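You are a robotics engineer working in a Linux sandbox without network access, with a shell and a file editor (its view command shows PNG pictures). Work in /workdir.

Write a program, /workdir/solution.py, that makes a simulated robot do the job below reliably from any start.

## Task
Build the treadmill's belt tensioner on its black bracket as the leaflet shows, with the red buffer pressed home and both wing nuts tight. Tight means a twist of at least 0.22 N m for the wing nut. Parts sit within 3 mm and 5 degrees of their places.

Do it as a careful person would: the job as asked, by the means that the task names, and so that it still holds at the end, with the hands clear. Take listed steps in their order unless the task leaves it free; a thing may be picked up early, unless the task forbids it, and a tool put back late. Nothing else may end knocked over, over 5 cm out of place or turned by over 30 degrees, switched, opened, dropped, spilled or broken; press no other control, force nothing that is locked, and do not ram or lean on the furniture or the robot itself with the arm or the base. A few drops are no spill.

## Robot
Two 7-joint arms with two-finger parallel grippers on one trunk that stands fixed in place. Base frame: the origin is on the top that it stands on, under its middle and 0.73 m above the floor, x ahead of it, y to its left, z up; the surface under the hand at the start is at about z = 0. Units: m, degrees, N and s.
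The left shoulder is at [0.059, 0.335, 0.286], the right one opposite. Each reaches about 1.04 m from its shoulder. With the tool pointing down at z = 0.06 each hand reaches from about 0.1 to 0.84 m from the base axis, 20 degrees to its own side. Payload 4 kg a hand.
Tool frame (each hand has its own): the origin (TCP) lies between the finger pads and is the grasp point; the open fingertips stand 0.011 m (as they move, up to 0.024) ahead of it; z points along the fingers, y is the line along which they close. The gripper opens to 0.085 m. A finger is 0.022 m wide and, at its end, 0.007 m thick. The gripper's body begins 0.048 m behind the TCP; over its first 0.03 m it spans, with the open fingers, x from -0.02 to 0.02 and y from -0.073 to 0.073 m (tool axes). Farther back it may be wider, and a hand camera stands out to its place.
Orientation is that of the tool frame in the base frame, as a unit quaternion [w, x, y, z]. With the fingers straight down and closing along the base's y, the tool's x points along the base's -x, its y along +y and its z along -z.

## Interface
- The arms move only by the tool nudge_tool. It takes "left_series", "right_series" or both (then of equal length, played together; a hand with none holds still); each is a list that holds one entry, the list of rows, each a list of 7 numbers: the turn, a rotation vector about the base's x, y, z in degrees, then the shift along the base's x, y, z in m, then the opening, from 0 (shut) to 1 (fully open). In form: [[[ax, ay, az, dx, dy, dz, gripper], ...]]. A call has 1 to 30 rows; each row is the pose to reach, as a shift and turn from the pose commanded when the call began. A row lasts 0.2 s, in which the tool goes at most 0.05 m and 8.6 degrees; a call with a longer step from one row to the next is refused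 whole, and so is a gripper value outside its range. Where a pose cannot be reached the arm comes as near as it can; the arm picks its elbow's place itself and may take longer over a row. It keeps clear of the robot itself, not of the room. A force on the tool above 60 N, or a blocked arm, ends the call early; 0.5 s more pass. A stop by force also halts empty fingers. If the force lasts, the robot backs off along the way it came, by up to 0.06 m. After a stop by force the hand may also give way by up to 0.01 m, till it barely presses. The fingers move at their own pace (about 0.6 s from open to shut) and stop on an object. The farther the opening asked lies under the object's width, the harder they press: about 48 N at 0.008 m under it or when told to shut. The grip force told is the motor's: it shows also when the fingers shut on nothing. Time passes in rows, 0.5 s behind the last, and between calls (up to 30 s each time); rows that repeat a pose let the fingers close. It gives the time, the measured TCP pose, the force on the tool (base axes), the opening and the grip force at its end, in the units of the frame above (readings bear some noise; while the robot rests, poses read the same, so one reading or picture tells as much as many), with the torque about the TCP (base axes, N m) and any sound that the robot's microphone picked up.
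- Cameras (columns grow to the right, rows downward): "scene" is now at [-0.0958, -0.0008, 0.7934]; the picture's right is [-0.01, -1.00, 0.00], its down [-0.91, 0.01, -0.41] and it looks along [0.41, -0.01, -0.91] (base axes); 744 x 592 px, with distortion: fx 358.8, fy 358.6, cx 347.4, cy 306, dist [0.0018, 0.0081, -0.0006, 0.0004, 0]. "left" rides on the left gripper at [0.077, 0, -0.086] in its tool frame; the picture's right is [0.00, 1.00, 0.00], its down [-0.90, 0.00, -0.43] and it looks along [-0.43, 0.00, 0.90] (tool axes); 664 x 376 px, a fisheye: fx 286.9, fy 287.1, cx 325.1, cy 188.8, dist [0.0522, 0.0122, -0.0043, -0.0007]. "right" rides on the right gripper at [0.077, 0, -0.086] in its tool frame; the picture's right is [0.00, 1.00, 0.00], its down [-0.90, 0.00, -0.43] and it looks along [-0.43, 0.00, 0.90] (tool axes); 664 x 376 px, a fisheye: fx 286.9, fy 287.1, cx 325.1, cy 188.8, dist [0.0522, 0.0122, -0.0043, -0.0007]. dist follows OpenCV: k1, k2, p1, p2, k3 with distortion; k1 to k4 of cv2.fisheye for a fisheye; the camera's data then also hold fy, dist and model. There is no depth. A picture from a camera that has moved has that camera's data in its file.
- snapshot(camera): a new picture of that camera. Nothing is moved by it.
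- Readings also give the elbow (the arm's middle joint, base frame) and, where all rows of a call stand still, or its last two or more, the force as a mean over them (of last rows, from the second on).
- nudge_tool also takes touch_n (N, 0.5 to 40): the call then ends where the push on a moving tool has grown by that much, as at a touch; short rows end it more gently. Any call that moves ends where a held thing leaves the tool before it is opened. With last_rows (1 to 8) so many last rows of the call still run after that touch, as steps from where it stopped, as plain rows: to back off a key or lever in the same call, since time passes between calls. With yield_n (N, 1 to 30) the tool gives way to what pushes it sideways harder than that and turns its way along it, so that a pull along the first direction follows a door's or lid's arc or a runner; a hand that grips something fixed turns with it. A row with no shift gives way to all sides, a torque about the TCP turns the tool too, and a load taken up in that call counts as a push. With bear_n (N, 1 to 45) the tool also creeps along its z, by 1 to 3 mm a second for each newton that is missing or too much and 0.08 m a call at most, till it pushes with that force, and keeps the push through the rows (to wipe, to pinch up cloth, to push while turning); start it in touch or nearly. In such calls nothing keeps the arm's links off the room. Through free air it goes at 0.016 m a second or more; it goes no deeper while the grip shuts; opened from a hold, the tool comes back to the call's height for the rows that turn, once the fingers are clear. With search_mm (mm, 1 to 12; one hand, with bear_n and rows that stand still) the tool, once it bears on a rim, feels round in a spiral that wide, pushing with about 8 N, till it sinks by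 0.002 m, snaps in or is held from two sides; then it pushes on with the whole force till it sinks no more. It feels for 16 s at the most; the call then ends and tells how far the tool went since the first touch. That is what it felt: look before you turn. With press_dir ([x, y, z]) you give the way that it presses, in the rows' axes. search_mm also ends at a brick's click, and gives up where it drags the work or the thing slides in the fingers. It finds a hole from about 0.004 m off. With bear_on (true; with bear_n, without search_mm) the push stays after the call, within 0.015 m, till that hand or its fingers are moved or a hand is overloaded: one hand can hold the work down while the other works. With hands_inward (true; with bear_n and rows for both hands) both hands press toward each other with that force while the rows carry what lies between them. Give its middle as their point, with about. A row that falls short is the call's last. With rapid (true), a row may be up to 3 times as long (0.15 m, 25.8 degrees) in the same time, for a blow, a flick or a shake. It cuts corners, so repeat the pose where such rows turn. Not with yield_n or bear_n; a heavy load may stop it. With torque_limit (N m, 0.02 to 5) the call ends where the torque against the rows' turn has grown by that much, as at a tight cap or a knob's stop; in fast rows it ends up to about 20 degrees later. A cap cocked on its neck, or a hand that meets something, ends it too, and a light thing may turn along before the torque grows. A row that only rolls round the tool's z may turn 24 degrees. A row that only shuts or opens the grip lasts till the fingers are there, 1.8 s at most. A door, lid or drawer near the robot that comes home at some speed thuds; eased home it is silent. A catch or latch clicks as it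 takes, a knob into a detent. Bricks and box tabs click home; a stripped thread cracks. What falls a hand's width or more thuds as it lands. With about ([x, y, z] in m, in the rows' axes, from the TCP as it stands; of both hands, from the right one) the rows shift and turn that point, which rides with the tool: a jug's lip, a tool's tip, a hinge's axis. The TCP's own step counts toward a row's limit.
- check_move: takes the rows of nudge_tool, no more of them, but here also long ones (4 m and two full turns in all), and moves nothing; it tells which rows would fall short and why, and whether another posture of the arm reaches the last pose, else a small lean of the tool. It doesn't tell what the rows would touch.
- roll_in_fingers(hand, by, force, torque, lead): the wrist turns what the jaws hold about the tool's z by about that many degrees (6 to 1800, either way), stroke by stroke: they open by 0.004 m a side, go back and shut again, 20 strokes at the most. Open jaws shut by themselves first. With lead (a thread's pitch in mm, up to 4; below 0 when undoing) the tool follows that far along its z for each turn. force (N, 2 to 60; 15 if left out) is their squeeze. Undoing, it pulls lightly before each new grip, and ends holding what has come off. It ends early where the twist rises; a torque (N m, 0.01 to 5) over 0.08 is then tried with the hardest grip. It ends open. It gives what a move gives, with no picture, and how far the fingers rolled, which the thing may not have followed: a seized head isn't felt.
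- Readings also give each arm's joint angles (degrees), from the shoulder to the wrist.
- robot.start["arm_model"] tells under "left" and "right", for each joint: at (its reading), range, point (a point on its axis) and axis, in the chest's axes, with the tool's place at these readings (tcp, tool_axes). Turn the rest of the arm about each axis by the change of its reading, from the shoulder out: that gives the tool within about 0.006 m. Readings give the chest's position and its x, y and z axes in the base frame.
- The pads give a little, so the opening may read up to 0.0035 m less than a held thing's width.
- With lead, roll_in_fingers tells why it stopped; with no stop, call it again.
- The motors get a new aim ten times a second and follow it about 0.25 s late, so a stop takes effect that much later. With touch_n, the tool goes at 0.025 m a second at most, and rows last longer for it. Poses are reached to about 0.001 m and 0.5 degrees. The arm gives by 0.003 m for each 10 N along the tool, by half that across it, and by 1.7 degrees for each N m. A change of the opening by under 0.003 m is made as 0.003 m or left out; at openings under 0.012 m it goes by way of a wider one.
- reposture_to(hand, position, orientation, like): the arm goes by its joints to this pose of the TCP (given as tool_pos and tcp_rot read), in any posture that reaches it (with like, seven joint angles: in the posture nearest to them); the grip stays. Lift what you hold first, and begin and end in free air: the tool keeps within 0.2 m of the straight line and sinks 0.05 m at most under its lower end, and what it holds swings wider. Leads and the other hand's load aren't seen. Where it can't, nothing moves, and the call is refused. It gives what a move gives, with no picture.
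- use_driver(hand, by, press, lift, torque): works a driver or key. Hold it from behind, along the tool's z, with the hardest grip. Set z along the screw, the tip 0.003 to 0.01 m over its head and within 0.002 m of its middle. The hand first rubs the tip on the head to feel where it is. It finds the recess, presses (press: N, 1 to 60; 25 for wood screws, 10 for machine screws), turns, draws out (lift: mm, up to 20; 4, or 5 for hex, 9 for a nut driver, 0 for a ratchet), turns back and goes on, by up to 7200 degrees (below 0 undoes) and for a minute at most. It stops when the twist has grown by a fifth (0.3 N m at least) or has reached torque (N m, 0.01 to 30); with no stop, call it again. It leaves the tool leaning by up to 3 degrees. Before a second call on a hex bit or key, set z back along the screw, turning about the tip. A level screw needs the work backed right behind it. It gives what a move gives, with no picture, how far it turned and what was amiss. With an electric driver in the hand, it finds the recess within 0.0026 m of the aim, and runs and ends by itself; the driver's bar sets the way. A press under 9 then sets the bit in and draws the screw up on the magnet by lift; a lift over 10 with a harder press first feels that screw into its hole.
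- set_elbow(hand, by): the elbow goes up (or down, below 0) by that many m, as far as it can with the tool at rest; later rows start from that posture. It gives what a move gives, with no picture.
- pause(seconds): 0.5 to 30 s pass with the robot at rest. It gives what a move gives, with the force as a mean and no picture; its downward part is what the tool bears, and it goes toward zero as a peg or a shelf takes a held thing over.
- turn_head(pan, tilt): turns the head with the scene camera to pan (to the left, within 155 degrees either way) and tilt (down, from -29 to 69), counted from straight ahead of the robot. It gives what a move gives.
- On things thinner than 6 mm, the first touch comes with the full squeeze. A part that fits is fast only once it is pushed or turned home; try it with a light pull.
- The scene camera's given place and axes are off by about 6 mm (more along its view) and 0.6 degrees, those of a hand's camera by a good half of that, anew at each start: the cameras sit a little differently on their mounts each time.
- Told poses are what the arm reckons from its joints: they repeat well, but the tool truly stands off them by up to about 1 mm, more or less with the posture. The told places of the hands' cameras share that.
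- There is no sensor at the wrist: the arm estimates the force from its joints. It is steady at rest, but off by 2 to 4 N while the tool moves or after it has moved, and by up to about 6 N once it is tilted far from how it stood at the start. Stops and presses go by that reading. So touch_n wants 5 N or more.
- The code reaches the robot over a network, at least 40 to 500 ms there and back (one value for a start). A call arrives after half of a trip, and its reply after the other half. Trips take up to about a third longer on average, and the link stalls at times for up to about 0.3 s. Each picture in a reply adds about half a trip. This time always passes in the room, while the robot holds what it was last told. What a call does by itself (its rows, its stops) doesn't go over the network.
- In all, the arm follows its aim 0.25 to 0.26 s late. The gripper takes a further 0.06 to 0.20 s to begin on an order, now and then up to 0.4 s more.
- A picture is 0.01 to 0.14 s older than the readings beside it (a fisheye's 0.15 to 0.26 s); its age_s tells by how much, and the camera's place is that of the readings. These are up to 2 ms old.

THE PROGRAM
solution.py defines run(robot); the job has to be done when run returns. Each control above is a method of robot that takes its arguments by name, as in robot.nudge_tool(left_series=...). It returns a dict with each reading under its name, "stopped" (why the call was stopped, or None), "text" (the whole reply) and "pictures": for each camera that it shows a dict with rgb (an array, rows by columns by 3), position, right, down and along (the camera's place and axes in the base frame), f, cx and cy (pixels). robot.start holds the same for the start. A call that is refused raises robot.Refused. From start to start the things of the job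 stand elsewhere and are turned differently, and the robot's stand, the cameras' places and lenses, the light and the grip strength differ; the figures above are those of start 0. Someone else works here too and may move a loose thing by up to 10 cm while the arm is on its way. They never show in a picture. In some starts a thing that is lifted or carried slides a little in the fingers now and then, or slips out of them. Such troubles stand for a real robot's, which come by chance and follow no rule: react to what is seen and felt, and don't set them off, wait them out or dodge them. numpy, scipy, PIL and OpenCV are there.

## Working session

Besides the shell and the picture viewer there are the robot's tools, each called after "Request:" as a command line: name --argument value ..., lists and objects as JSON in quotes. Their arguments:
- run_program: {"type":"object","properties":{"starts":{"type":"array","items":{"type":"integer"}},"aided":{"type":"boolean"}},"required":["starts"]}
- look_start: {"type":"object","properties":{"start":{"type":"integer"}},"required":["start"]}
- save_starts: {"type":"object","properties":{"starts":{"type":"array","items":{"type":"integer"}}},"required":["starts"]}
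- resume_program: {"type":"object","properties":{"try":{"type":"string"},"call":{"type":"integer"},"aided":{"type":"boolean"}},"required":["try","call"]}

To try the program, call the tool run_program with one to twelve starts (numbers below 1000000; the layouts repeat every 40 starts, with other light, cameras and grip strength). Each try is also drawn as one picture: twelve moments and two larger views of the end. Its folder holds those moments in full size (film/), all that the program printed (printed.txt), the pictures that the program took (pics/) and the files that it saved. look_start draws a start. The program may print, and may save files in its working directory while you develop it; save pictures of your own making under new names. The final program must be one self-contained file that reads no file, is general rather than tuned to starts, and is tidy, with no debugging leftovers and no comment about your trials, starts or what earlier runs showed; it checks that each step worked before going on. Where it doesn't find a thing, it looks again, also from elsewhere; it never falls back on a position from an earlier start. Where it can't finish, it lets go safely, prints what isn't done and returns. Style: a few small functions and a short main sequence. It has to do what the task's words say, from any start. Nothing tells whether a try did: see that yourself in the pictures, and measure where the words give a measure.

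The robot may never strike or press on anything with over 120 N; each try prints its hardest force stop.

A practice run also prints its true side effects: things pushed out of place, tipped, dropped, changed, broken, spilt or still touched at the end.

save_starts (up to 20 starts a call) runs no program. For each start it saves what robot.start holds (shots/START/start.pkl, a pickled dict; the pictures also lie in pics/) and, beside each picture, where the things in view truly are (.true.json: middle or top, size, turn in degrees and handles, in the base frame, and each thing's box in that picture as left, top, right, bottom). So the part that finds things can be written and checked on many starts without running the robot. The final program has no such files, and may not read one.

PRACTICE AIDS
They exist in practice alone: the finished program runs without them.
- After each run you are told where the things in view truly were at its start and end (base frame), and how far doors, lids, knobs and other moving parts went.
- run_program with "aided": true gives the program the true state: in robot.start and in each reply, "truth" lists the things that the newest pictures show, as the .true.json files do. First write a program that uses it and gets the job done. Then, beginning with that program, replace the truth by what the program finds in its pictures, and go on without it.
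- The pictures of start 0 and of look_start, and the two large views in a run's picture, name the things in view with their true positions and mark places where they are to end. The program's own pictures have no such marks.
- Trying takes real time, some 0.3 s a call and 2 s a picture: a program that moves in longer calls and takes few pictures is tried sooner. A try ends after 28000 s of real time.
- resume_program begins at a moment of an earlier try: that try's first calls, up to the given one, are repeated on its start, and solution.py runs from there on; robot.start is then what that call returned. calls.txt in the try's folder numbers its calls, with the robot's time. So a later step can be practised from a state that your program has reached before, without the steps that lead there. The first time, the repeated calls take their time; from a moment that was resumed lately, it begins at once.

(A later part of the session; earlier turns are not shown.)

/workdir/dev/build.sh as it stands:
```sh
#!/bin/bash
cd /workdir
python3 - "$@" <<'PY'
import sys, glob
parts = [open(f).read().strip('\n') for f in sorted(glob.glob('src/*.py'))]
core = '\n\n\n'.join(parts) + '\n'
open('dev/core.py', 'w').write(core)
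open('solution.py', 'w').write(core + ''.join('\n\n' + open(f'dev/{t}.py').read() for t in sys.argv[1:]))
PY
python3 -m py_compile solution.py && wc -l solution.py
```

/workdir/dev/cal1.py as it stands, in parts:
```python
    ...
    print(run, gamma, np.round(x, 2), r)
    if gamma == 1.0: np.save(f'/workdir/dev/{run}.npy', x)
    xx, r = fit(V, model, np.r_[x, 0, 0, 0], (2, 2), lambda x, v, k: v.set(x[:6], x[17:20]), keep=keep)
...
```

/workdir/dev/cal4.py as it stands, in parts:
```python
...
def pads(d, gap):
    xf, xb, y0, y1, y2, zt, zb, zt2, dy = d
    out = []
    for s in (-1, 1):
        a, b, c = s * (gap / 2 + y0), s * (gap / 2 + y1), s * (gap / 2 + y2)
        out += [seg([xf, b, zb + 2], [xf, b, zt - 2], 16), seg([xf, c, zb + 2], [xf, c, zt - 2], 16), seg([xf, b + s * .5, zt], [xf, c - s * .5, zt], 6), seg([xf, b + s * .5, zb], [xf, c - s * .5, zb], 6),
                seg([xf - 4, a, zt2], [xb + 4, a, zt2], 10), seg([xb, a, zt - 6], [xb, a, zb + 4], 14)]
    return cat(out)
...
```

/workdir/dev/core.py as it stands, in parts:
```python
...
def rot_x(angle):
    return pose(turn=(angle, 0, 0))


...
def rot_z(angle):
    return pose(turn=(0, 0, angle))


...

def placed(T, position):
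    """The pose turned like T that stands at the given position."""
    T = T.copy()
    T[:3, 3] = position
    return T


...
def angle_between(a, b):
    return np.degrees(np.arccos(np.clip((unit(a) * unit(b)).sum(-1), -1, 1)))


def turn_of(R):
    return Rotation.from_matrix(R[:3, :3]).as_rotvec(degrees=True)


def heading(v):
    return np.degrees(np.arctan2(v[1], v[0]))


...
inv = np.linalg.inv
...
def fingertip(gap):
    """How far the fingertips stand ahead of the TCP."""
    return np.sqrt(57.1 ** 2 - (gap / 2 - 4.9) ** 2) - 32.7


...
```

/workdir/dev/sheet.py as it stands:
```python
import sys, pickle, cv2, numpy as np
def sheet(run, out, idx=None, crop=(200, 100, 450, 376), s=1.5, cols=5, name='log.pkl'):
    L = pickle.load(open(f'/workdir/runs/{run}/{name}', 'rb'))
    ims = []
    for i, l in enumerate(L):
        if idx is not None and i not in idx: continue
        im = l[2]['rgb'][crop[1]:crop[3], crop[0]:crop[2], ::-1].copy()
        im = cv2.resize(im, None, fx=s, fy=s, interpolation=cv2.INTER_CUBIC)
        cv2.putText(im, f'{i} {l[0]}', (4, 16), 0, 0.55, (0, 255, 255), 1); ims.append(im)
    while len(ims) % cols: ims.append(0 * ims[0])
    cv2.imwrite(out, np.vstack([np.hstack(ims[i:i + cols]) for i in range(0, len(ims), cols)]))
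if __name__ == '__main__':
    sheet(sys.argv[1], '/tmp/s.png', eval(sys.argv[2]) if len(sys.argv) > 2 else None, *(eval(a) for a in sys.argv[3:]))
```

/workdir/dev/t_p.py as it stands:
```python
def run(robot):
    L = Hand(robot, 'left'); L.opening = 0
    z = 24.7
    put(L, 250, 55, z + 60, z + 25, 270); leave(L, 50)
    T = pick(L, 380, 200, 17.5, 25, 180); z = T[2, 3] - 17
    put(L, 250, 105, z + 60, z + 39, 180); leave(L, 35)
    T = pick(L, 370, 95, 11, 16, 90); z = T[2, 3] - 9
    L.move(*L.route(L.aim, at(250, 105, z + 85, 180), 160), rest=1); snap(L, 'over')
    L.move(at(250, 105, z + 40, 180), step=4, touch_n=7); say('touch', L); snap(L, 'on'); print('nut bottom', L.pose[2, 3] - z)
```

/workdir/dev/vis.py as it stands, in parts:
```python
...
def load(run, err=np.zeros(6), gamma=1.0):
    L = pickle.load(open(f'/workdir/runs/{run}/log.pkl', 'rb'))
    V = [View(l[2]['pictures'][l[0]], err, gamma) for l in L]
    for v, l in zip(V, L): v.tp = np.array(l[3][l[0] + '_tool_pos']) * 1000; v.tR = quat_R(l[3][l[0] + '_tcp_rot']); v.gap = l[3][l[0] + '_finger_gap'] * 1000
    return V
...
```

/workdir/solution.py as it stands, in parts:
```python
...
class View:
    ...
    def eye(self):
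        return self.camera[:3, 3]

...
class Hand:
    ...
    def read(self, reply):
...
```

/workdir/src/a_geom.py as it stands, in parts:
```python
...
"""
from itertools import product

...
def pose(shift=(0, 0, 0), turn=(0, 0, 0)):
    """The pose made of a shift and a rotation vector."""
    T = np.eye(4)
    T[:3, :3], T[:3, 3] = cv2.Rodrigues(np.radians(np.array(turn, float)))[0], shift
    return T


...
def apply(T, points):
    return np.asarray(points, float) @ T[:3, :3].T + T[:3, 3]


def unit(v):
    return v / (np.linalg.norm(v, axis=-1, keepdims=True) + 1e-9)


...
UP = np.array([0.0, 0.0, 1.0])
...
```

View /tmp/s.png

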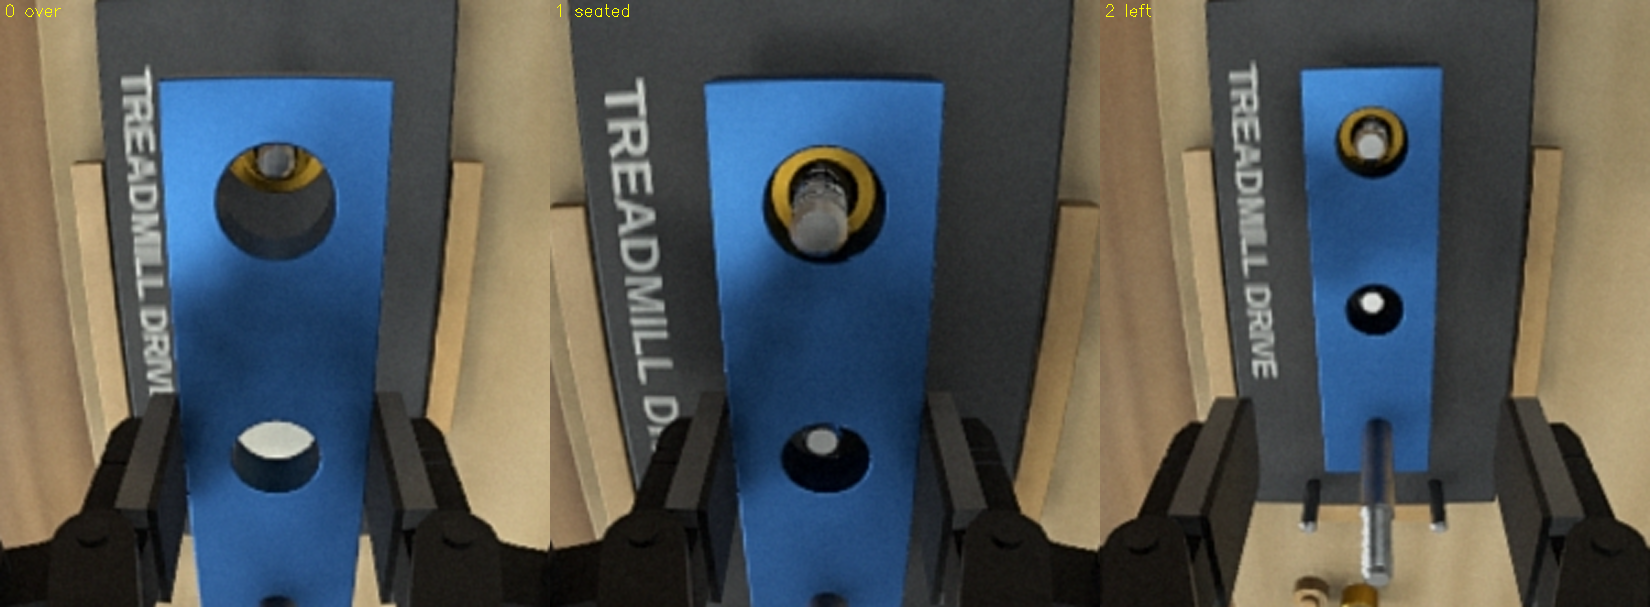

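```bash
cd /workdir
cat > src/b_shapes.py <<'EOF'
# ----------------------------------------------------------------------------------------------- shapes

def line(a, b, spacing):
    """Points along a straight edge, and their tangents."""
    along = np.subtract(b, a, dtype=float)
    count = max(2, int(norm(along) / spacing))
    return a + (np.arange(count)[:, None] + 0.5) / count * along, np.tile(unit(along), (count, 1))


def circle(radius, z, spacing):
    angles = np.linspace(0, 2 * np.pi, max(12, int(2 * np.pi * radius / spacing)), endpoint=False)
    c, s = np.cos(angles), np.sin(angles)
    return np.c_[radius * c, radius * s, z + 0 * c], np.c_[-s, c, 0 * c]


def joined(edges, frame=np.eye(4)):
    points, tangents = (np.vstack(part) for part in zip(*edges))
    return apply(frame, points), tangents @ frame[:3, :3].T


class Cylinder:
    def __init__(self, radius, z0, z1, x=0, y=0):
        self.radius, self.z0, self.z1, self.frame = radius, z0, z1, pose((x, y, 0))
        self.corners = joined([circle(radius, z, radius / 4) for z in (z0, z1)], self.frame)[0]

    def distance(self, points):
        p = points - self.frame[:3, 3]
        return np.maximum(norm(p[..., :2]) - self.radius, np.maximum(self.z0 - p[..., 2], p[..., 2] - self.z1))

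    def span(self, points, rays):
        """How far along the rays from the points the solid begins and ends."""
        p, square = points - self.frame[:3, 3], (rays[:, :2] ** 2).sum(1) + 1e-9
        nearest = -(p[:, :2] * rays[:, :2]).sum(1) / square
        half = np.sqrt(np.maximum(nearest ** 2 - ((p[:, :2] ** 2).sum(1) - self.radius ** 2) / square, 0))
        ends = np.sort([(z - p[:, 2]) / (rays[:, 2] + 1e-9) for z in (self.z0, self.z1)], 0)
        return np.maximum(nearest - half, ends[0]), np.minimum(nearest + half, ends[1])

    def edges(self, eye, spacing):
        """Both rims, and the two lines that bound the mantle as seen from the eye."""
        edges = [circle(self.radius, z, spacing) for z in (self.z0, self.z1)]
        x, y, _ = eye - self.frame[:3, 3]
        if np.hypot(x, y) > self.radius:
            for side in (-1, 1):
                angle = np.arctan2(y, x) + side * np.arccos(self.radius / np.hypot(x, y))
                foot = self.radius * np.array([np.cos(angle), np.sin(angle), 0])
                edges.append(line(foot + self.z0 * UP, foot + self.z1 * UP, spacing))
        return joined(edges, self.frame)


class Prism:
    """A convex outline, given counterclockwise, drawn out from z0 to z1 of a frame."""

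    def __init__(self, outline, z0, z1, frame=np.eye(4)):
        self.low, self.high = (apply(frame, [(x, y, z) for x, y in outline]) for z in (z0, z1))
        self.corners = np.vstack([self.low, self.high])
        up = frame[:3, 2]
        self.normals = np.vstack([unit(np.cross(np.roll(self.low, -1, 0) - self.low, up)), -up, up])
        self.offsets = (self.normals * np.vstack([self.low, self.low[0], self.high[0]])).sum(1)
        self.lines = {}

    def distance(self, points):
        return (points @ self.normals.T - self.offsets).max(-1)

    def span(self, points, rays):
        slopes = rays @ self.normals.T + 1e-9
        crossings = (self.offsets - points @ self.normals.T) / slopes
        return np.where(slopes < 0, crossings, -1e9).max(1), np.where(slopes > 0, crossings, 1e9).min(1)

    def edges(self, eye, spacing):
        if spacing not in self.lines:
            ends = [*zip(self.low, np.roll(self.low, -1, 0)), *zip(self.high, np.roll(self.high, -1, 0))]
            ends += zip(self.low, self.high) if len(self.low) == 4 else []
            self.lines[spacing] = joined([line(a, b, spacing) for a, b in ends])
        return self.lines[spacing]


def box(x0, x1, y0, y1, z0, z1, frame=np.eye(4)):
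    return Prism([(x0, y0), (x1, y0), (x1, y1), (x0, y1)], z0, z1, frame)


class Shape:
    """Solids less their bores; marks are circles (radius, z) that show on the surface."""

    def __init__(self, solids, bores=(), marks=(), spacing=1.5):
        self.solids, self.bores, self.marks, self.spacing = solids, bores, marks, spacing
        self.corners = np.vstack([solid.corners for solid in solids])
        self.middle = (self.corners.min(0) + self.corners.max(0)) / 2
        self.radius = norm(self.corners - self.middle).max()

    def distance(self, points):
        return np.min([solid.distance(points) for solid in self.solids], 0)

    def hides(self, points, eye):
        """Which of the points cannot be seen from the eye."""
        rays = unit(eye - points)
        hollows, through = [bore.span(points, rays) for bore in self.bores], 0
        for solid in self.solids:
            begin, end = solid.span(points, rays)
            begin, end = np.maximum(begin, 0), np.minimum(end, norm(eye - points))
            through = through + np.maximum(end - begin, 0)
            for a, b in hollows:
                through = through - np.maximum(np.minimum(end, b) - np.maximum(begin, a), 0)
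        return through > 0.3

    def edges(self, eye):
        """The points of the edges that can be seen from the eye, and their tangents."""
        points, tangents = joined([solid.edges(eye, self.spacing) for solid in (*self.solids, *self.bores)]
                                  + [circle(radius, z, self.spacing) for radius, z in self.marks])
        keep = ~self.hides(points, eye)
        for bore in self.bores:
            keep &= bore.distance(points) > -0.1
        return points[keep], tangents[keep]
EOF
python3 - <<'EOF'
s = open('/workdir/src/a_geom.py').read()
s = s.replace('''def unit(v):
    return v / (np.linalg.norm(v, axis=-1, keepdims=True) + 1e-9)''', '''def norm(v):
    return np.linalg.norm(v, axis=-1)


def unit(v):
    return v / (norm(v)[..., None] + 1e-9)''').replace('from itertools import product', 'import copy\nfrom functools import cached_property\nfrom itertools import product')
open('/workdir/src/a_geom.py', 'w').write(s)
EOF
python3 - <<'EOF'
import pickle, numpy as np
s = pickle.load(open('/workdir/shots/0/start.pkl','rb'))
print(s['arm_model']['left'])
EOF
stat -c '%y %n' runs/008_start2/solution.py runs/008_start2/film.png runs/008_start2/pics/* | sed -n '1,3p;$p'; stat -c '%y %n' runs/009_start2/solution.py runs/009_start2/film.png dev/t_p.py dev/t_probe1.py
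```

```text
{'at': [-12.21, 17.82, -25.78, 93.3, 8.12, 70.82, 164.76], 'range': [[-175.0, 175.0], [-126.0, 126.0], [-175.0, 175.0], [2.0, 145.0], [-175.0, 175.0], [-117.0, 117.0], [-175.0, 175.0]], 'point': [[0.06, 0.33, -0.1283], [0.0589, 0.3353, 0.0], [0.1204, 0.3551, 0.2003], [0.182, 0.3626, 0.4015], [0.3706, 0.3049, 0.3335], [0.467, 0.2786, 0.2986], [0.4668, 0.2785, 0.1311]], 'axis': [[0.0, 0.0, -1.0], [-0.2115, 0.9774, 0.0], [0.2991, 0.0647, 0.952], [0.2142, 0.9677, -0.1331], [0.9111, -0.247, -0.3299], [0.2618, 0.9651, 0.0003], [-0.0012, 0.0006, -1.0]], 'slides': [False, False, False, False, False, False, False], 'tcp': [0.4666, 0.2786, -0.0109], 'tool_axes': [[-1.0, -0.0012, 0.0012], [-0.0012, 1.0, 0.0006], [-0.0012, 0.0006, -1.0]]}
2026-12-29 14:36:06.083234473 +0000 runs/008_start2/solution.py
1970-01-01 00:00:00.000000000 +0000 runs/008_start2/film.png
1970-01-01 00:00:00.000000000 +0000 runs/008_start2/pics/000_left.json
1970-01-01 00:00:00.000000000 +0000 runs/008_start2/pics/095_left.png
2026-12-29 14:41:11.320536399 +0000 runs/009_start2/solution.py
1970-01-01 00:00:00.000000000 +0000 runs/009_start2/film.png
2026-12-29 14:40:49.269026786 +0000 dev/t_p.py
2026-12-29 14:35:49.413015826 +0000 dev/t_probe1.py
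```

View /workdir/runs/009_start2/film.png

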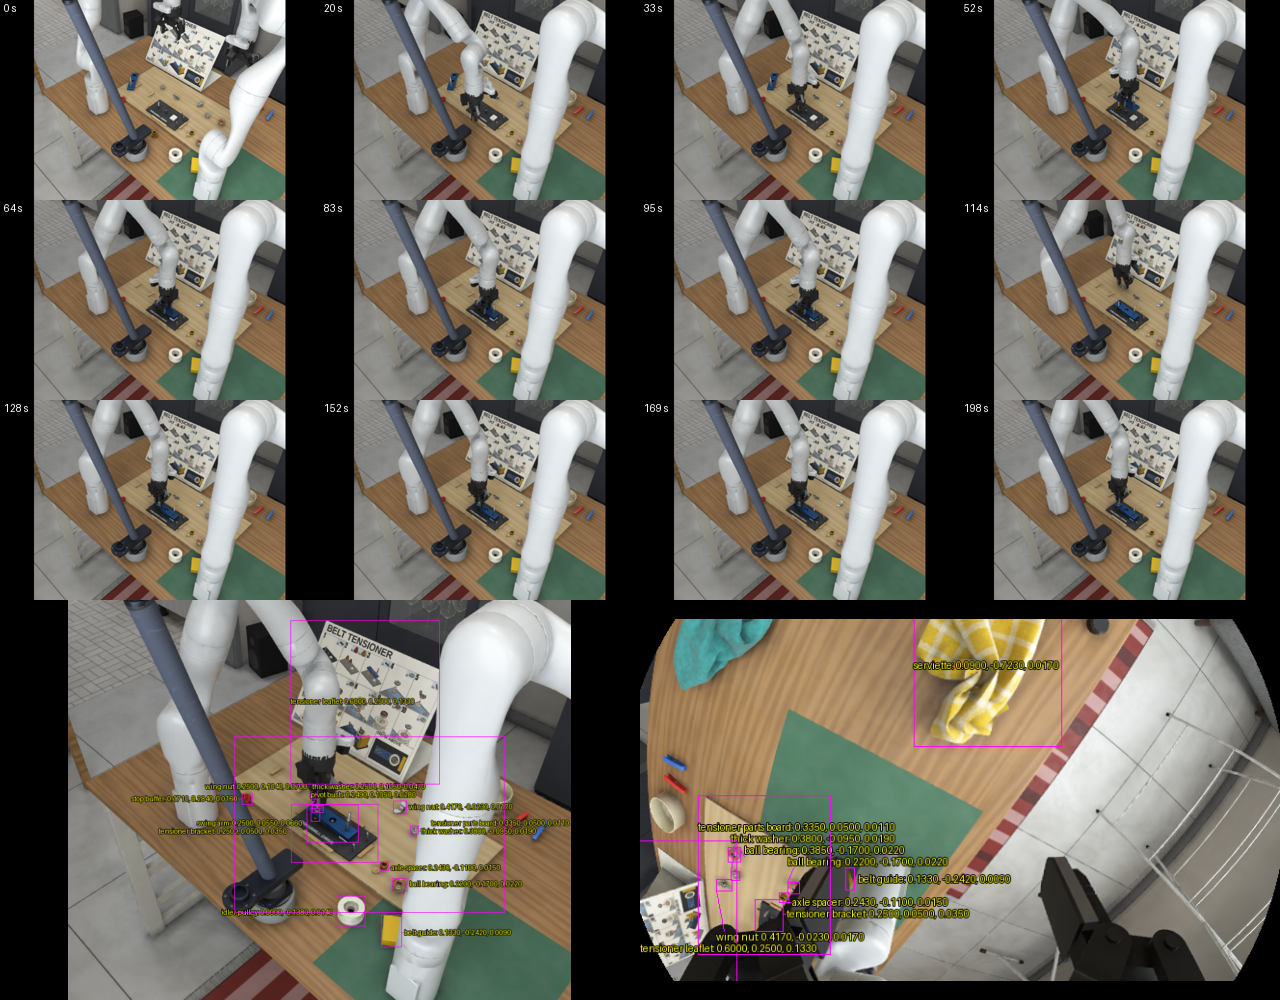

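```bash
cd /workdir; cat > src/c_parts.py <<'EOF'
# ------------------------------------------------------------------------------------------------ parts

WING = [(7.3, 1.7), (12, 3.4), (19.6, 11.2), (19.1, 17.6), (17.2, 20), (11.6, 19.3), (7.3, 11.3)]
SHAPES = {
    "bush": Shape([Cylinder(15, 0, 8), Cylinder(9, 8, 22)], [Cylinder(5.5, 0, 22)]),
    "buffer": Shape([Cylinder(13, 0, 8), Cylinder(8, 8, 23)], [Cylinder(4.2, 0, 23)]),
    "arm": Shape([box(-20, 115, -18, 18, 0, 12), Cylinder(5, 12, 52, x=95), Cylinder(4, 52, 74, x=95)],
                 [Cylinder(9.6, 0, 12), Cylinder(8.65, 0, 12, x=50)], spacing=2.5),
    "washer": Shape([Cylinder(12.5, 0, 4)], [Cylinder(4.7, 0, 4)]),
    "nut": Shape([Cylinder(8, 0, 10)] + [Prism(WING, -1.75, 1.75, rot_z(a) @ rot_x(90)) for a in (0, 180)],
                 [Cylinder(4.5, 0, 10)], spacing=1.2),
    "spacer": Shape([Cylinder(9, 0, 12)], [Cylinder(5.7, 0, 12)], spacing=1.2),
    "bearing": Shape([Cylinder(15, 0, 9)], [Cylinder(5.6, 0, 9)], list(product((7.55, 12.9), (0, 9)))),
    "pulley": Shape([Cylinder(27.5, 0, 4), Cylinder(25, 4, 24), Cylinder(27.5, 24, 28)],
                    [Cylinder(15.5, 0, 9), Cylinder(8, 9, 19), Cylinder(15.5, 19, 28)], spacing=2.5),
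    "guide": Shape([box(-9, 9, -36, 36, 0, 62)], [Cylinder(3.4, 0, 26, y=y) for y in (-24, 24)], spacing=2.5),
}
BRACKET = Shape([Cylinder(5, 0, 20), Cylinder(4, 20, 43), Cylinder(4, 0, 21, x=50), box(85.5, 110.5, -15, 15, 0, 8),
                 Cylinder(3, 0, 25, x=138, y=24), Cylinder(3, 0, 25, x=138, y=-24)])
PLATE = Shape([box(-40, 150, -50, 50, -8, 0)], spacing=5)
EOF
cat > src/d_view.py <<'EOF'
# --------------------------------------------------------------------------------------------- pictures

MOUNT = pose((76.8, 0, -85.6), (0, -25.48, 0)) @ rot_z(90)
OPEN = 85.3


def fingertip(gap):
    """How far the fingertips stand ahead of the TCP."""
    return np.sqrt(57.1 ** 2 - (gap / 2 - 4.9) ** 2) - 32.7


def fingers(gap):
    """The shape of the fingers, as far as they are in their camera's way."""
    y, z = gap / 2, fingertip(gap)
    outlines = [(12, [(y - 0.5, z + 1), (y - 0.5, z - 38), (y + 9.5, z - 38), (y + 9.5, z + 1)]),
                (15, [(y + 4, z - 8), (y + 4, z - 58), (y + 34, z - 58), (y + 30, z - 44), (y + 14, z - 8)]),
                (21, [(y + 10, z - 37), (y + 1, z - 40), (5, -76), (60, -90), (y + 32, z - 50)])]
    sideways = pose(turn=120 * unit(np.ones(3)))
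    return Shape([Prism(outline, -half, half, rot_z(a) @ sideways) for half, outline in outlines for a in (0, 180)])


class View:
    """A picture of a hand's fisheye camera, with that hand's pose and the things that may block its sight."""

    def __init__(self, picture, gap, mount=MOUNT):
        told = pose(np.multiply(picture["position"], 1000))
        told[:3, :3] = Rotation.from_matrix(np.c_[picture["right"], picture["down"], picture["along"]]).as_matrix()
        self.tool, self.mount = told @ inv(MOUNT), mount
        self.blockers = [(fingers(gap), self.tool)]
        self.rgb = picture["rgb"].astype(np.float32) / 255
        self.focal = np.array([picture["f"], picture["fy"]])
        self.centre = np.array([picture["cx"], picture["cy"]])
        self.bend = np.r_[picture["dist"][::-1], 1]

    def from_hand(self):
        """The same picture, placed in the tool frame."""
        view = copy.copy(self)
        view.tool, view.blockers = np.eye(4), [(shape, inv(self.tool) @ T) for shape, T in self.blockers]
        return view

    @property
    def eye(self):
        return apply(self.tool, self.mount[:3, 3])

    def project(self, points):
        p = (points - self.eye) @ (self.tool @ self.mount)[:3, :3]
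        off = norm(p[..., :2]) + 1e-9
        angle = np.minimum(np.arctan2(off, p[..., 2]), 1.5)
        return p[..., :2] * (angle * np.polyval(self.bend, angle ** 2) / off)[..., None] * self.focal + self.centre

    def slopes(self, points):
        """By how many pixels each point moves for a mm along x, y and z."""
        return self.project(points[..., None, :] + np.eye(3)) - self.project(points)[..., None, :]

    def shows(self, points):
        pixels = self.project(points)
        seen = (pixels > 3).all(1) & (pixels < np.subtract(self.rgb.shape[1::-1], 4)).all(1)
        seen &= norm(pixels - self.centre) < 1.1 * self.focal[0]
        for shape, T in self.blockers:
            seen &= ~shape.hides(apply(inv(T), points), apply(inv(T), self.eye))
        return seen

    def outline(self, shape, T):
        """The edge points of a shape that should show, their pixels, and the normals to the edges there."""
        points, tangents = joined([shape.edges(apply(inv(T), self.eye))], T)
        seen = self.shows(points)
        pixels = self.project(points[seen])
        along = unit(self.project(points[seen] + 0.1 * tangents[seen]) - pixels)
        return points[seen], pixels, np.c_[-along[:, 1], along[:, 0]]

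    def nearest_edges(self, pixels, normals, width):
        """How far along each normal the picture's best edge lies, and how clear it is (0 to 1)."""
        steps = np.arange(-int(2 * width) - 3, int(2 * width) + 4) / 2
        across, aside = pixels[:, None] + normals[:, None] * steps[:, None], normals[:, None, ::-1] * (-1, 1)
        profile = sum(cv2.remap(self.rgb, np.float32(across + k * aside), None, cv2.INTER_CUBIC) for k in (-1, 0, 1))
        slope, steps = norm(profile[:, 4:] + profile[:, 3:-1] - profile[:, 1:-3] - profile[:, :-4]) / 6, steps[3:-3]
        before, here, after = slope[:, :-2], slope[:, 1:-1], slope[:, 2:]
        merit = np.sqrt(here) * (here >= np.maximum(before, after)) * np.exp(-(steps / width) ** 2)
        best = np.arange(len(pixels)), merit.argmax(1)
        fine = 0.25 * (before - after)[best] / np.minimum((before - 2 * here + after)[best], -1e-6)
        return steps[best[1]] + fine.clip(-0.5, 0.5), np.clip(here[best] / 0.1 - 0.2, 0, 1) * (merit[best] > 0)

    @cached_property
    def edge_maps(self):
        """For eight directions, how clear an edge across that direction each pixel is."""
        dx, dy = (cv2.Sobel(cv2.GaussianBlur(self.rgb, (0, 0), 0.7), -1, *order) / 4 for order in ((1, 0), (0, 1)))
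        slopes = np.array([norm(dx * np.cos(a) + dy * np.sin(a)) for a in np.pi / 8 * np.arange(8)], np.float32)
        return np.maximum(slopes - 1.3 * np.roll(slopes, 4, 0) - 0.008, 0) / (slopes + 0.04)
EOF
cat > src/e_fit.py <<'EOF'
# ---------------------------------------------------------------------------------------------- fitting

FREE, LEVEL = (20, 20, 20, 20, 20, 20), (20, 20, 20, 0.02, 0.02, 20)


def refine(shape, start, views, spread=FREE, widths=(4, 3, 2, 2, 1.5, 1.5)):
    """Moves a shape till its edges lie on those of the pictures; the spread says how far it may shift and turn."""
    T, moved, stiffness = start, np.zeros(6), np.diag(1 / np.square(spread))
    for width in widths:
        middle, rows = apply(T, shape.middle), []
        for view in views:
            points, pixels, normals = view.outline(shape, T)
            if len(points):
                pull = (view.slopes(points) * normals[:, None]).sum(2)
                rows.append(np.c_[pull, np.radians(np.cross(points - middle, pull)),
                                  np.transpose(view.nearest_edges(pixels, normals, width))])
        if not rows:
            break
        slopes, offsets, clarity = (np.squeeze(part) for part in np.hsplit(np.vstack(rows), [6, 7]))
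        step = np.zeros(6)
        for _ in range(4):
            weighted = slopes.T * clarity / (1 + (3 * (offsets - slopes @ step) / width) ** 2) / 2
            step = np.linalg.solve(weighted @ slopes + stiffness, weighted @ offsets - stiffness @ moved)
        T, moved = pose(middle + step[:3], step[3:]) @ pose(-middle) @ T, moved + step
    return T


def agreement(shape, T, views):
    """The share of a shape's edges that the pictures show where they should be."""
    hits = [np.zeros(5)]
    for view in views:
        _, pixels, normals = view.outline(shape, T)
        if len(pixels):
            offsets, clarity = view.nearest_edges(pixels, normals, 2)
            hits.append(np.minimum(2 * clarity, 1) * np.exp(-(offsets / 1.2) ** 2))
    return np.concatenate(hits).mean()


class Pads:
    """The edges of the open finger pads, in the tool frame."""

    middle = MOUNT[:3, 3]
    lines = [((9, 45.8, -22), (9, 45.8, 9.2)), ((9, 51.1, -22), (9, 51.1, 9.2)), ((9, 46.3, 11.2), (9, 50.6, 11.2)),
             ((9, 46.3, -24), (9, 50.6, -24)), ((5, 42.65, 11.2), (-6.6, 42.65, 11.2)),
             ((-10.6, 42.65, 5), (-10.6, 42.65, -20))]

    def edges(self, eye):
        return joined([line(*np.multiply(ends, (1, side, 1)), 1.2) for ends in self.lines for side in (-1, 1)])


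def shift_scores(view, shape, T, shifts, maps):
    """How well the edges of a shape meet those of a picture, for each of many small shifts of its pose."""
    points, pixels, normals = view.outline(shape, T)
    if len(points) < 10:
        return np.zeros(len(shifts))
    some = np.linspace(0, len(points) - 1, min(len(points), 120)).astype(int)
    ways = np.round(np.arctan2(normals[some, 1], normals[some, 0]) * 8 / np.pi).astype(int) % 8
    moves = np.round(shifts @ view.slopes(points.mean(0))).astype(int)
    low, high = moves.min(0), moves.max(0) + 1
    width, height = high - low
    corners = np.clip(np.round(pixels[some]).astype(int) + low + 64, 0, np.subtract(maps.shape[:0:-1], high - low))
    scores = sum(maps[way, y:y + height, x:x + width] for way, (x, y) in zip(ways, corners))
    return scores[moves[:, 1] - low[1], moves[:, 0] - low[0]] / len(some)


def scan(shape, guesses, views, reach, blur, spread=FREE, keep=5):
    """Shifts each guessed pose about within reach, refines the best ones and gives the one that agrees most."""
    step = max(0.8, max(reach) / 14)
    shifts = np.array(list(product(*(step * np.arange(-int(r / step), int(r / step) + 1) for r in reach))))
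    maps = [np.pad(ndimage.gaussian_filter(view.edge_maps, (0, blur, blur)), ((0, 0), (64, 64), (64, 64)))
            for view in views]
    ranked = []
    for T in guesses:
        scores = sum(shift_scores(view, shape, T, shifts, m) for view, m in zip(views, maps))
        ranked.append((scores.max(), pose(shifts[scores.argmax()]) @ T))
    ranked.sort(key=lambda entry: -entry[0])
    fits = [refine(shape, T, views, spread, (3 * blur, 2 * blur, 3, 2, 2, 1.5, 1.5)) for _, T in ranked[:keep]]
    return max(((T, agreement(shape, T, views)) for T in fits), key=lambda entry: entry[1])


def find_mount(views):
    """How a camera truly sits on its hand, from where it sees the open finger pads."""
    views = [view.from_hand() for view in views]
    for view in views:
        view.blockers = []
    seen, _ = scan(Pads(), [np.eye(4)], views, (8, 8, 8), 1.5, (3, 3, 3, 0.3, 0.3, 0.3))
    return inv(seen) @ MOUNT
EOF
sed -i '/^OPEN = 85.3/d' src/f_hand.py
cat > dev/tools.py <<'EOF'
import sys, pickle, time
sys.path.insert(0, '/workdir/dev')
from core import *
np.set_printoptions(suppress=True, precision=2, linewidth=170)
def load(run, name='log.pkl'):
    return pickle.load(open(f'/workdir/runs/{run}/{name}', 'rb'))
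def err(mount):
    E = inv(MOUNT) @ mount
    return np.r_[E[:3, 3], turn_of(E)]
def show(T):
    return f'{T[:3, 3]} tilt {angle_between(T[:3, 2], UP):.1f} az {heading(T[:3, 2]):.0f} yaw {heading(T[:3, 0]):.1f}'
def overlay(v, items, centre, half=45, s=4, text=''):
    c = np.round(v.project(np.array(centre, float))).astype(int)
    im = cv2.getRectSubPix((v.rgb[:, :, ::-1] * 255).astype(np.uint8), (2 * half + 1, 2 * half + 1), (float(c[0]), float(c[1])))
    im = cv2.resize(im, None, fx=s, fy=s, interpolation=cv2.INTER_CUBIC)
    for shape, T in items:
        for u in (v.outline(shape, T)[1] - c + half + .5) * s - .5:
            cv2.circle(im, tuple(int(k) for k in np.round(u)), 1 if s > 2.5 else 0, (255, 0, 255), -1)
    cv2.putText(im, text, (3, 13), 0, 0.45, (0, 255, 255), 1)
    return im
def grid(ims, cols, out='/tmp/s.png'):
    h, w = max(i.shape[0] for i in ims), max(i.shape[1] for i in ims)
    ims = [np.pad(i, ((0, h - i.shape[0]), (0, w - i.shape[1]), (0, 0))) for i in ims]
    while len(ims) % cols: ims.append(0 * ims[0])
    cv2.imwrite(out, np.vstack([np.hstack(ims[i:i + cols]) for i in range(0, len(ims), cols)]))
EOF
dev/build.sh; cat > /tmp/a.py <<'EOF'
from tools import *
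for run in ('007_start14', '007_start23', '007_start39'):
    L = load(run, 'survey.pkl')
    for hand in ('left', 'right'):
        V = [View(p, g) for h, p, g in L if h == hand]
        t = time.time(); m = find_mount(V); print(run, hand, err(m), time.time() - t)
        print('    ', [err(find_mount([v])) for v in V[:2]])
for run in ('004_start0', '005_start2'):
    L = load(run); V = [View(l[2]['pictures'][l[0]], 85.3) for l in L if l[0] == 'left']
    for k in (0, 5, 10, 15): print(run, err(find_mount(V[k:k + 4])))
m = find_mount(V[:6]); pickle.dump(m, open('/tmp/m2.pkl', 'wb'))
v = V[3].from_hand(); v.blockers = []; v.mount = m
ims = [overlay(v, [(Pads(), np.eye(4))], (0, s * 45, -5), 75, 5) for s in (-1, 1)]
L = load('008_start2')
for i in (1, 6):
    v = View(L[i][2], L[i][3], m).from_hand(); v.blockers = []
    ims.append(overlay(v, [(fingers(L[i][3]), np.eye(4))], (0, 0, -5), 150, 2.5))
grid(ims, 2)
EOF
cd dev; PYTHONPATH=. python3 /tmp/a.py
```

```text
507 solution.pyTraceback (most recent call last):
  File "/tmp/a.py", line 1, in <module>
    from tools import *
  File "/workdir/dev/tools.py", line 3, in <module>
    from core import *
  File "/workdir/dev/core.py", line 10, in <module>
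    import cv2
ModuleNotFoundError: No module named 'cv2'
```

View /tmp/s.png

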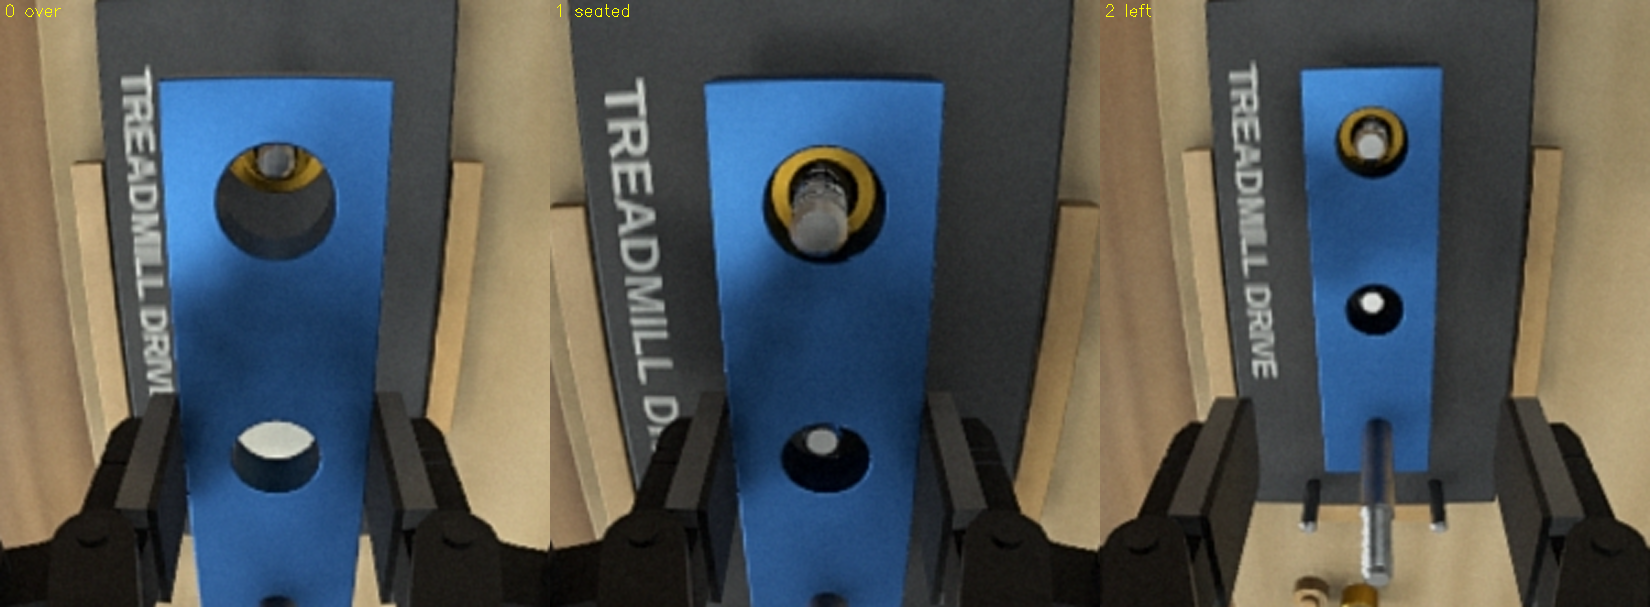

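```bash
cd /workdir; echo $PYTHONPATH; printf '#!/bin/bash\ncd /workdir/dev; PYTHONPATH=$PYTHONPATH:/workdir/dev exec python3 "$@"\n' > /workdir/dev/py; chmod +x dev/py; dev/py /tmp/a.py
```

```text
007_start14 left [-2.08 -8.34 -6.23  0.14  0.09  0.15] 0.3501133918762207
     [array([-2.11, -7.  , -9.26,  0.07,  0.03,  0.03]), array([-2.04, -7.12, -9.14,  0.05,  0.01,  0.04])]
007_start14 right [  4.    -0.77 -11.74  -0.19   0.08  -0.01] 0.2724800109863281
     [array([  4.1 ,  -0.55, -11.75,  -0.07,   0.03,  -0.01]), array([  4.09,  -0.55, -11.75,  -0.07,   0.03,  -0.02])]
007_start23 left [-1.13 -4.69 -6.21  0.12 -0.02  0.04] 0.2913095951080322
     [array([-1.16, -4.67, -6.76,  0.09, -0.03,  0.01]), array([-1.18, -4.67, -6.22,  0.09, -0.01,  0.03])]
007_start23 right [ -3.86  -1.16 -12.39  -0.01  -0.1   -0.01] 0.27137112617492676
     [array([-3.95, -2.98, -8.5 ,  0.03, -0.05, -0.01]), array([ -3.9 ,  -2.09, -10.32,   0.01,  -0.08,  -0.03])]
007_start39 left [ 1.02 -7.07 -6.58  0.01  0.05 -0.01] 0.27966833114624023
     [array([ 1.04, -6.82, -6.92,  0.05,  0.02, -0.04]), array([ 1.1 , -6.98, -6.67,  0.04,  0.02, -0.01])]
007_start39 right [ 1.37 -2.45 -2.18 -0.37  0.3   0.05] 0.28731679916381836
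     [array([ 1.7 , -2.11, -2.3 , -0.17,  0.16,  0.07]), array([ 1.21, -2.45, -3.92, -0.08,  0.12,  0.2 ])]
004_start0 [ 0.13  5.52 -2.34  0.08  0.14 -0.01]
004_start0 [ 1.16  5.74 -0.23  0.04  0.07  0.05]
004_start0 [ 1.13  6.56 -1.97  0.04  0.08  0.07]
004_start0 [ 0.38  3.4   2.71  0.15  0.06 -0.02]
005_start2 [  0.2   -1.21 -11.87  -0.07  -0.12  -0.08]
005_start2 [  0.2   -1.23 -11.86  -0.09  -0.11  -0.08]
005_start2 [  0.2   -1.16 -11.97  -0.07  -0.11  -0.07]
005_start2 [  0.17  -1.18 -11.95  -0.09  -0.1   -0.08]
```

```bash
cd /workdir; python3 - <<'EOF'
s = open('/workdir/src/e_fit.py').read()
s = s.replace('''    seen, _ = scan(Pads(), [np.eye(4)], views, (8, 8, 8), 1.5, (3, 3, 3, 0.3, 0.3, 0.3))''', '''    guesses = [pose((0, 0, z)) for z in np.arange(-9, 10, 1.5)]
    seen, _ = scan(Pads(), guesses, views, (10, 8, 0), 0.8, (3, 3, 3, 0.3, 0.3, 0.3))''')
s = s.replace("step = max(0.8, max(reach) / 14)", "step = max(0.5, max(reach) / 14)")
open('/workdir/src/e_fit.py', 'w').write(s)
EOF
dev/build.sh; dev/py /tmp/a.py
```

```text
508 solution.py
007_start14 left [-2.1  -0.89 -2.39  0.28  0.22  0.16] 0.45490026473999023
     [array([-1.9 , -1.1 , -2.36,  0.16,  0.12,  0.16]), array([-1.92, -1.21, -2.35,  0.09,  0.13,  0.17])]
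007_start14 right [ 3.77  0.98  1.91 -0.35 -0.02  0.03] 0.42619919776916504
     [array([ 3.72,  1.28,  1.86, -0.17,  0.  ,  0.03]), array([ 3.7 ,  1.28,  1.9 , -0.16,  0.01,  0.03])]
007_start23 left [-0.81  2.99 -3.29  0.35 -0.14  0.05] 0.40883922576904297
     [array([-1.01,  2.6 , -3.53,  0.11, -0.07,  0.01]), array([-1.05,  2.69, -3.1 ,  0.18, -0.04,  0.02])]
007_start23 right [-3.52  2.94 -2.19  0.14 -0.15 -0.2 ] 0.4039583206176758
     [array([-3.63,  2.79, -2.17,  0.05, -0.09, -0.16]), array([-3.53,  2.84, -2.16,  0.08, -0.15, -0.16])]
007_start39 left [ 1.02  0.2  -3.53 -0.09  0.05  0.09] 0.395190954208374
     [array([ 1.04,  0.27, -3.54, -0.04,  0.03,  0.07]), array([ 1.01,  0.27, -3.54, -0.05,  0.05,  0.09])]
007_start39 right [ 1.37 -2.45 -2.17 -0.36  0.3   0.05] 0.40711474418640137
     [array([ 1.7 , -2.12, -2.27, -0.17,  0.16,  0.07]), array([ 1.78, -2.05, -2.28, -0.13,  0.13,  0.12])]
004_start0 [-0.49  4.06  8.3   0.06  0.14  0.18]
004_start0 [1.12 6.9  6.38 0.   0.05 0.08]
004_start0 [1.11 6.93 6.4  0.03 0.05 0.09]
004_start0 [ 1.11  6.85  6.46 -0.02  0.06  0.1 ]
005_start2 [ 0.4   0.89  1.36 -0.14 -0.23 -0.08]
005_start2 [ 0.37  0.88  1.39 -0.14 -0.23 -0.1 ]
005_start2 [ 0.37  0.88  1.36 -0.14 -0.23 -0.1 ]
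005_start2 [ 0.37  0.9   1.38 -0.12 -0.23 -0.1 ]
```

View /tmp/s.png

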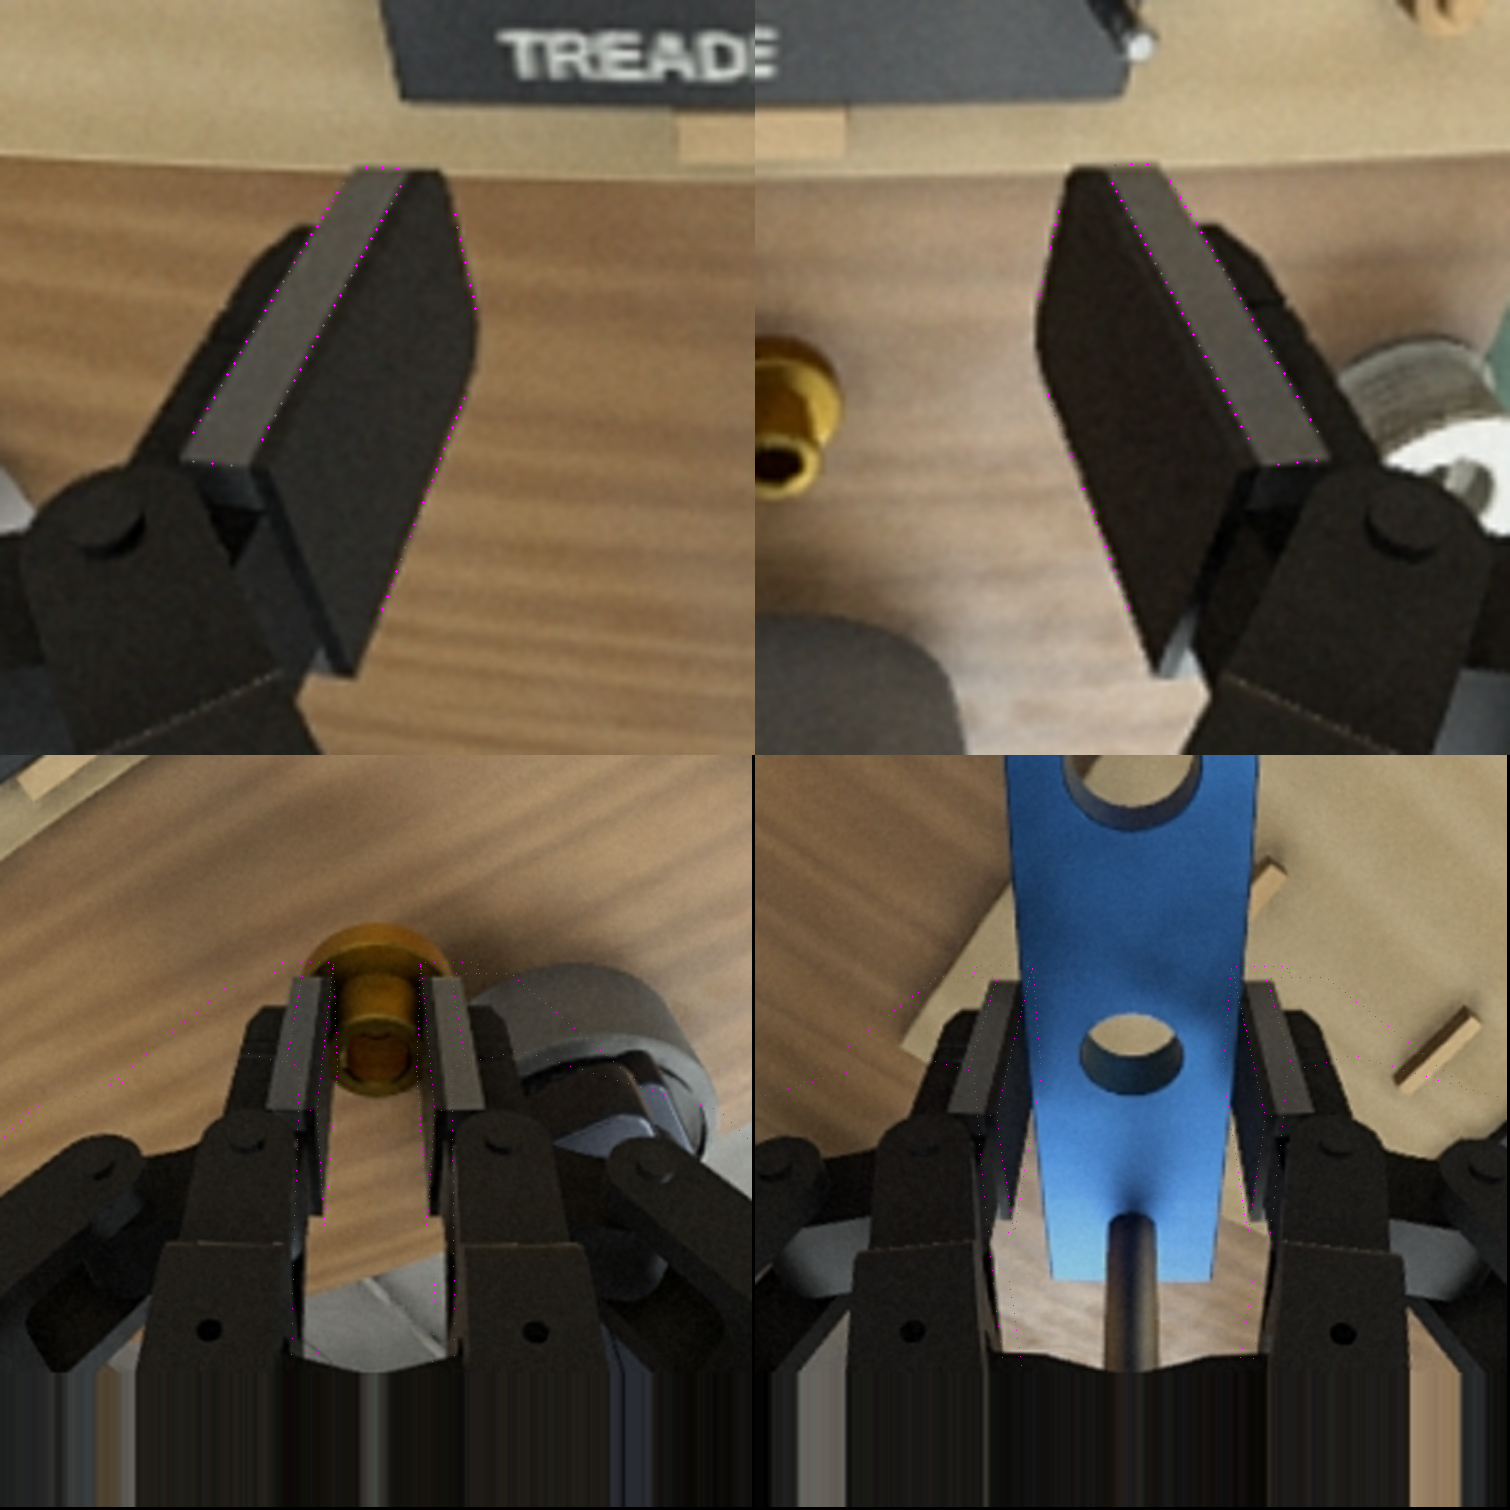

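```bash
cd /workdir; cat > /tmp/a.py <<'EOF'
from tools import *
L = load('005_start2'); V = [View(l[2]['pictures'][l[0]], 85.3) for l in L if l[0] == 'left']
med = np.median([v.rgb for v in V], 0)
im = (np.clip(med[200:, 100:330] * 1.6, 0, 1) ** 0.8 * 255).astype(np.uint8)[:, :, ::-1]
im = cv2.resize(im, None, fx=6, fy=6, interpolation=cv2.INTER_CUBIC)
for x in range(100, 330, 20): cv2.putText(im, str(x), ((x - 100) * 6, 12), 0, 0.4, (0, 0, 255)); cv2.line(im, ((x - 100) * 6 + 3, 0), ((x - 100) * 6 + 3, 20), (0, 0, 255))
for y in range(200, 376, 20): cv2.putText(im, str(y), (0, (y - 200) * 6), 0, 0.4, (0, 0, 255)); cv2.line(im, (0, (y - 200) * 6 + 3), (20, (y - 200) * 6 + 3), (0, 0, 255))
cv2.imwrite('/tmp/s.png', im); print(V[0].centre, V[0].focal)
EOF
dev/py /tmp/a.py
```

```text
[325.1 188.8] [286.9 287.1]
```

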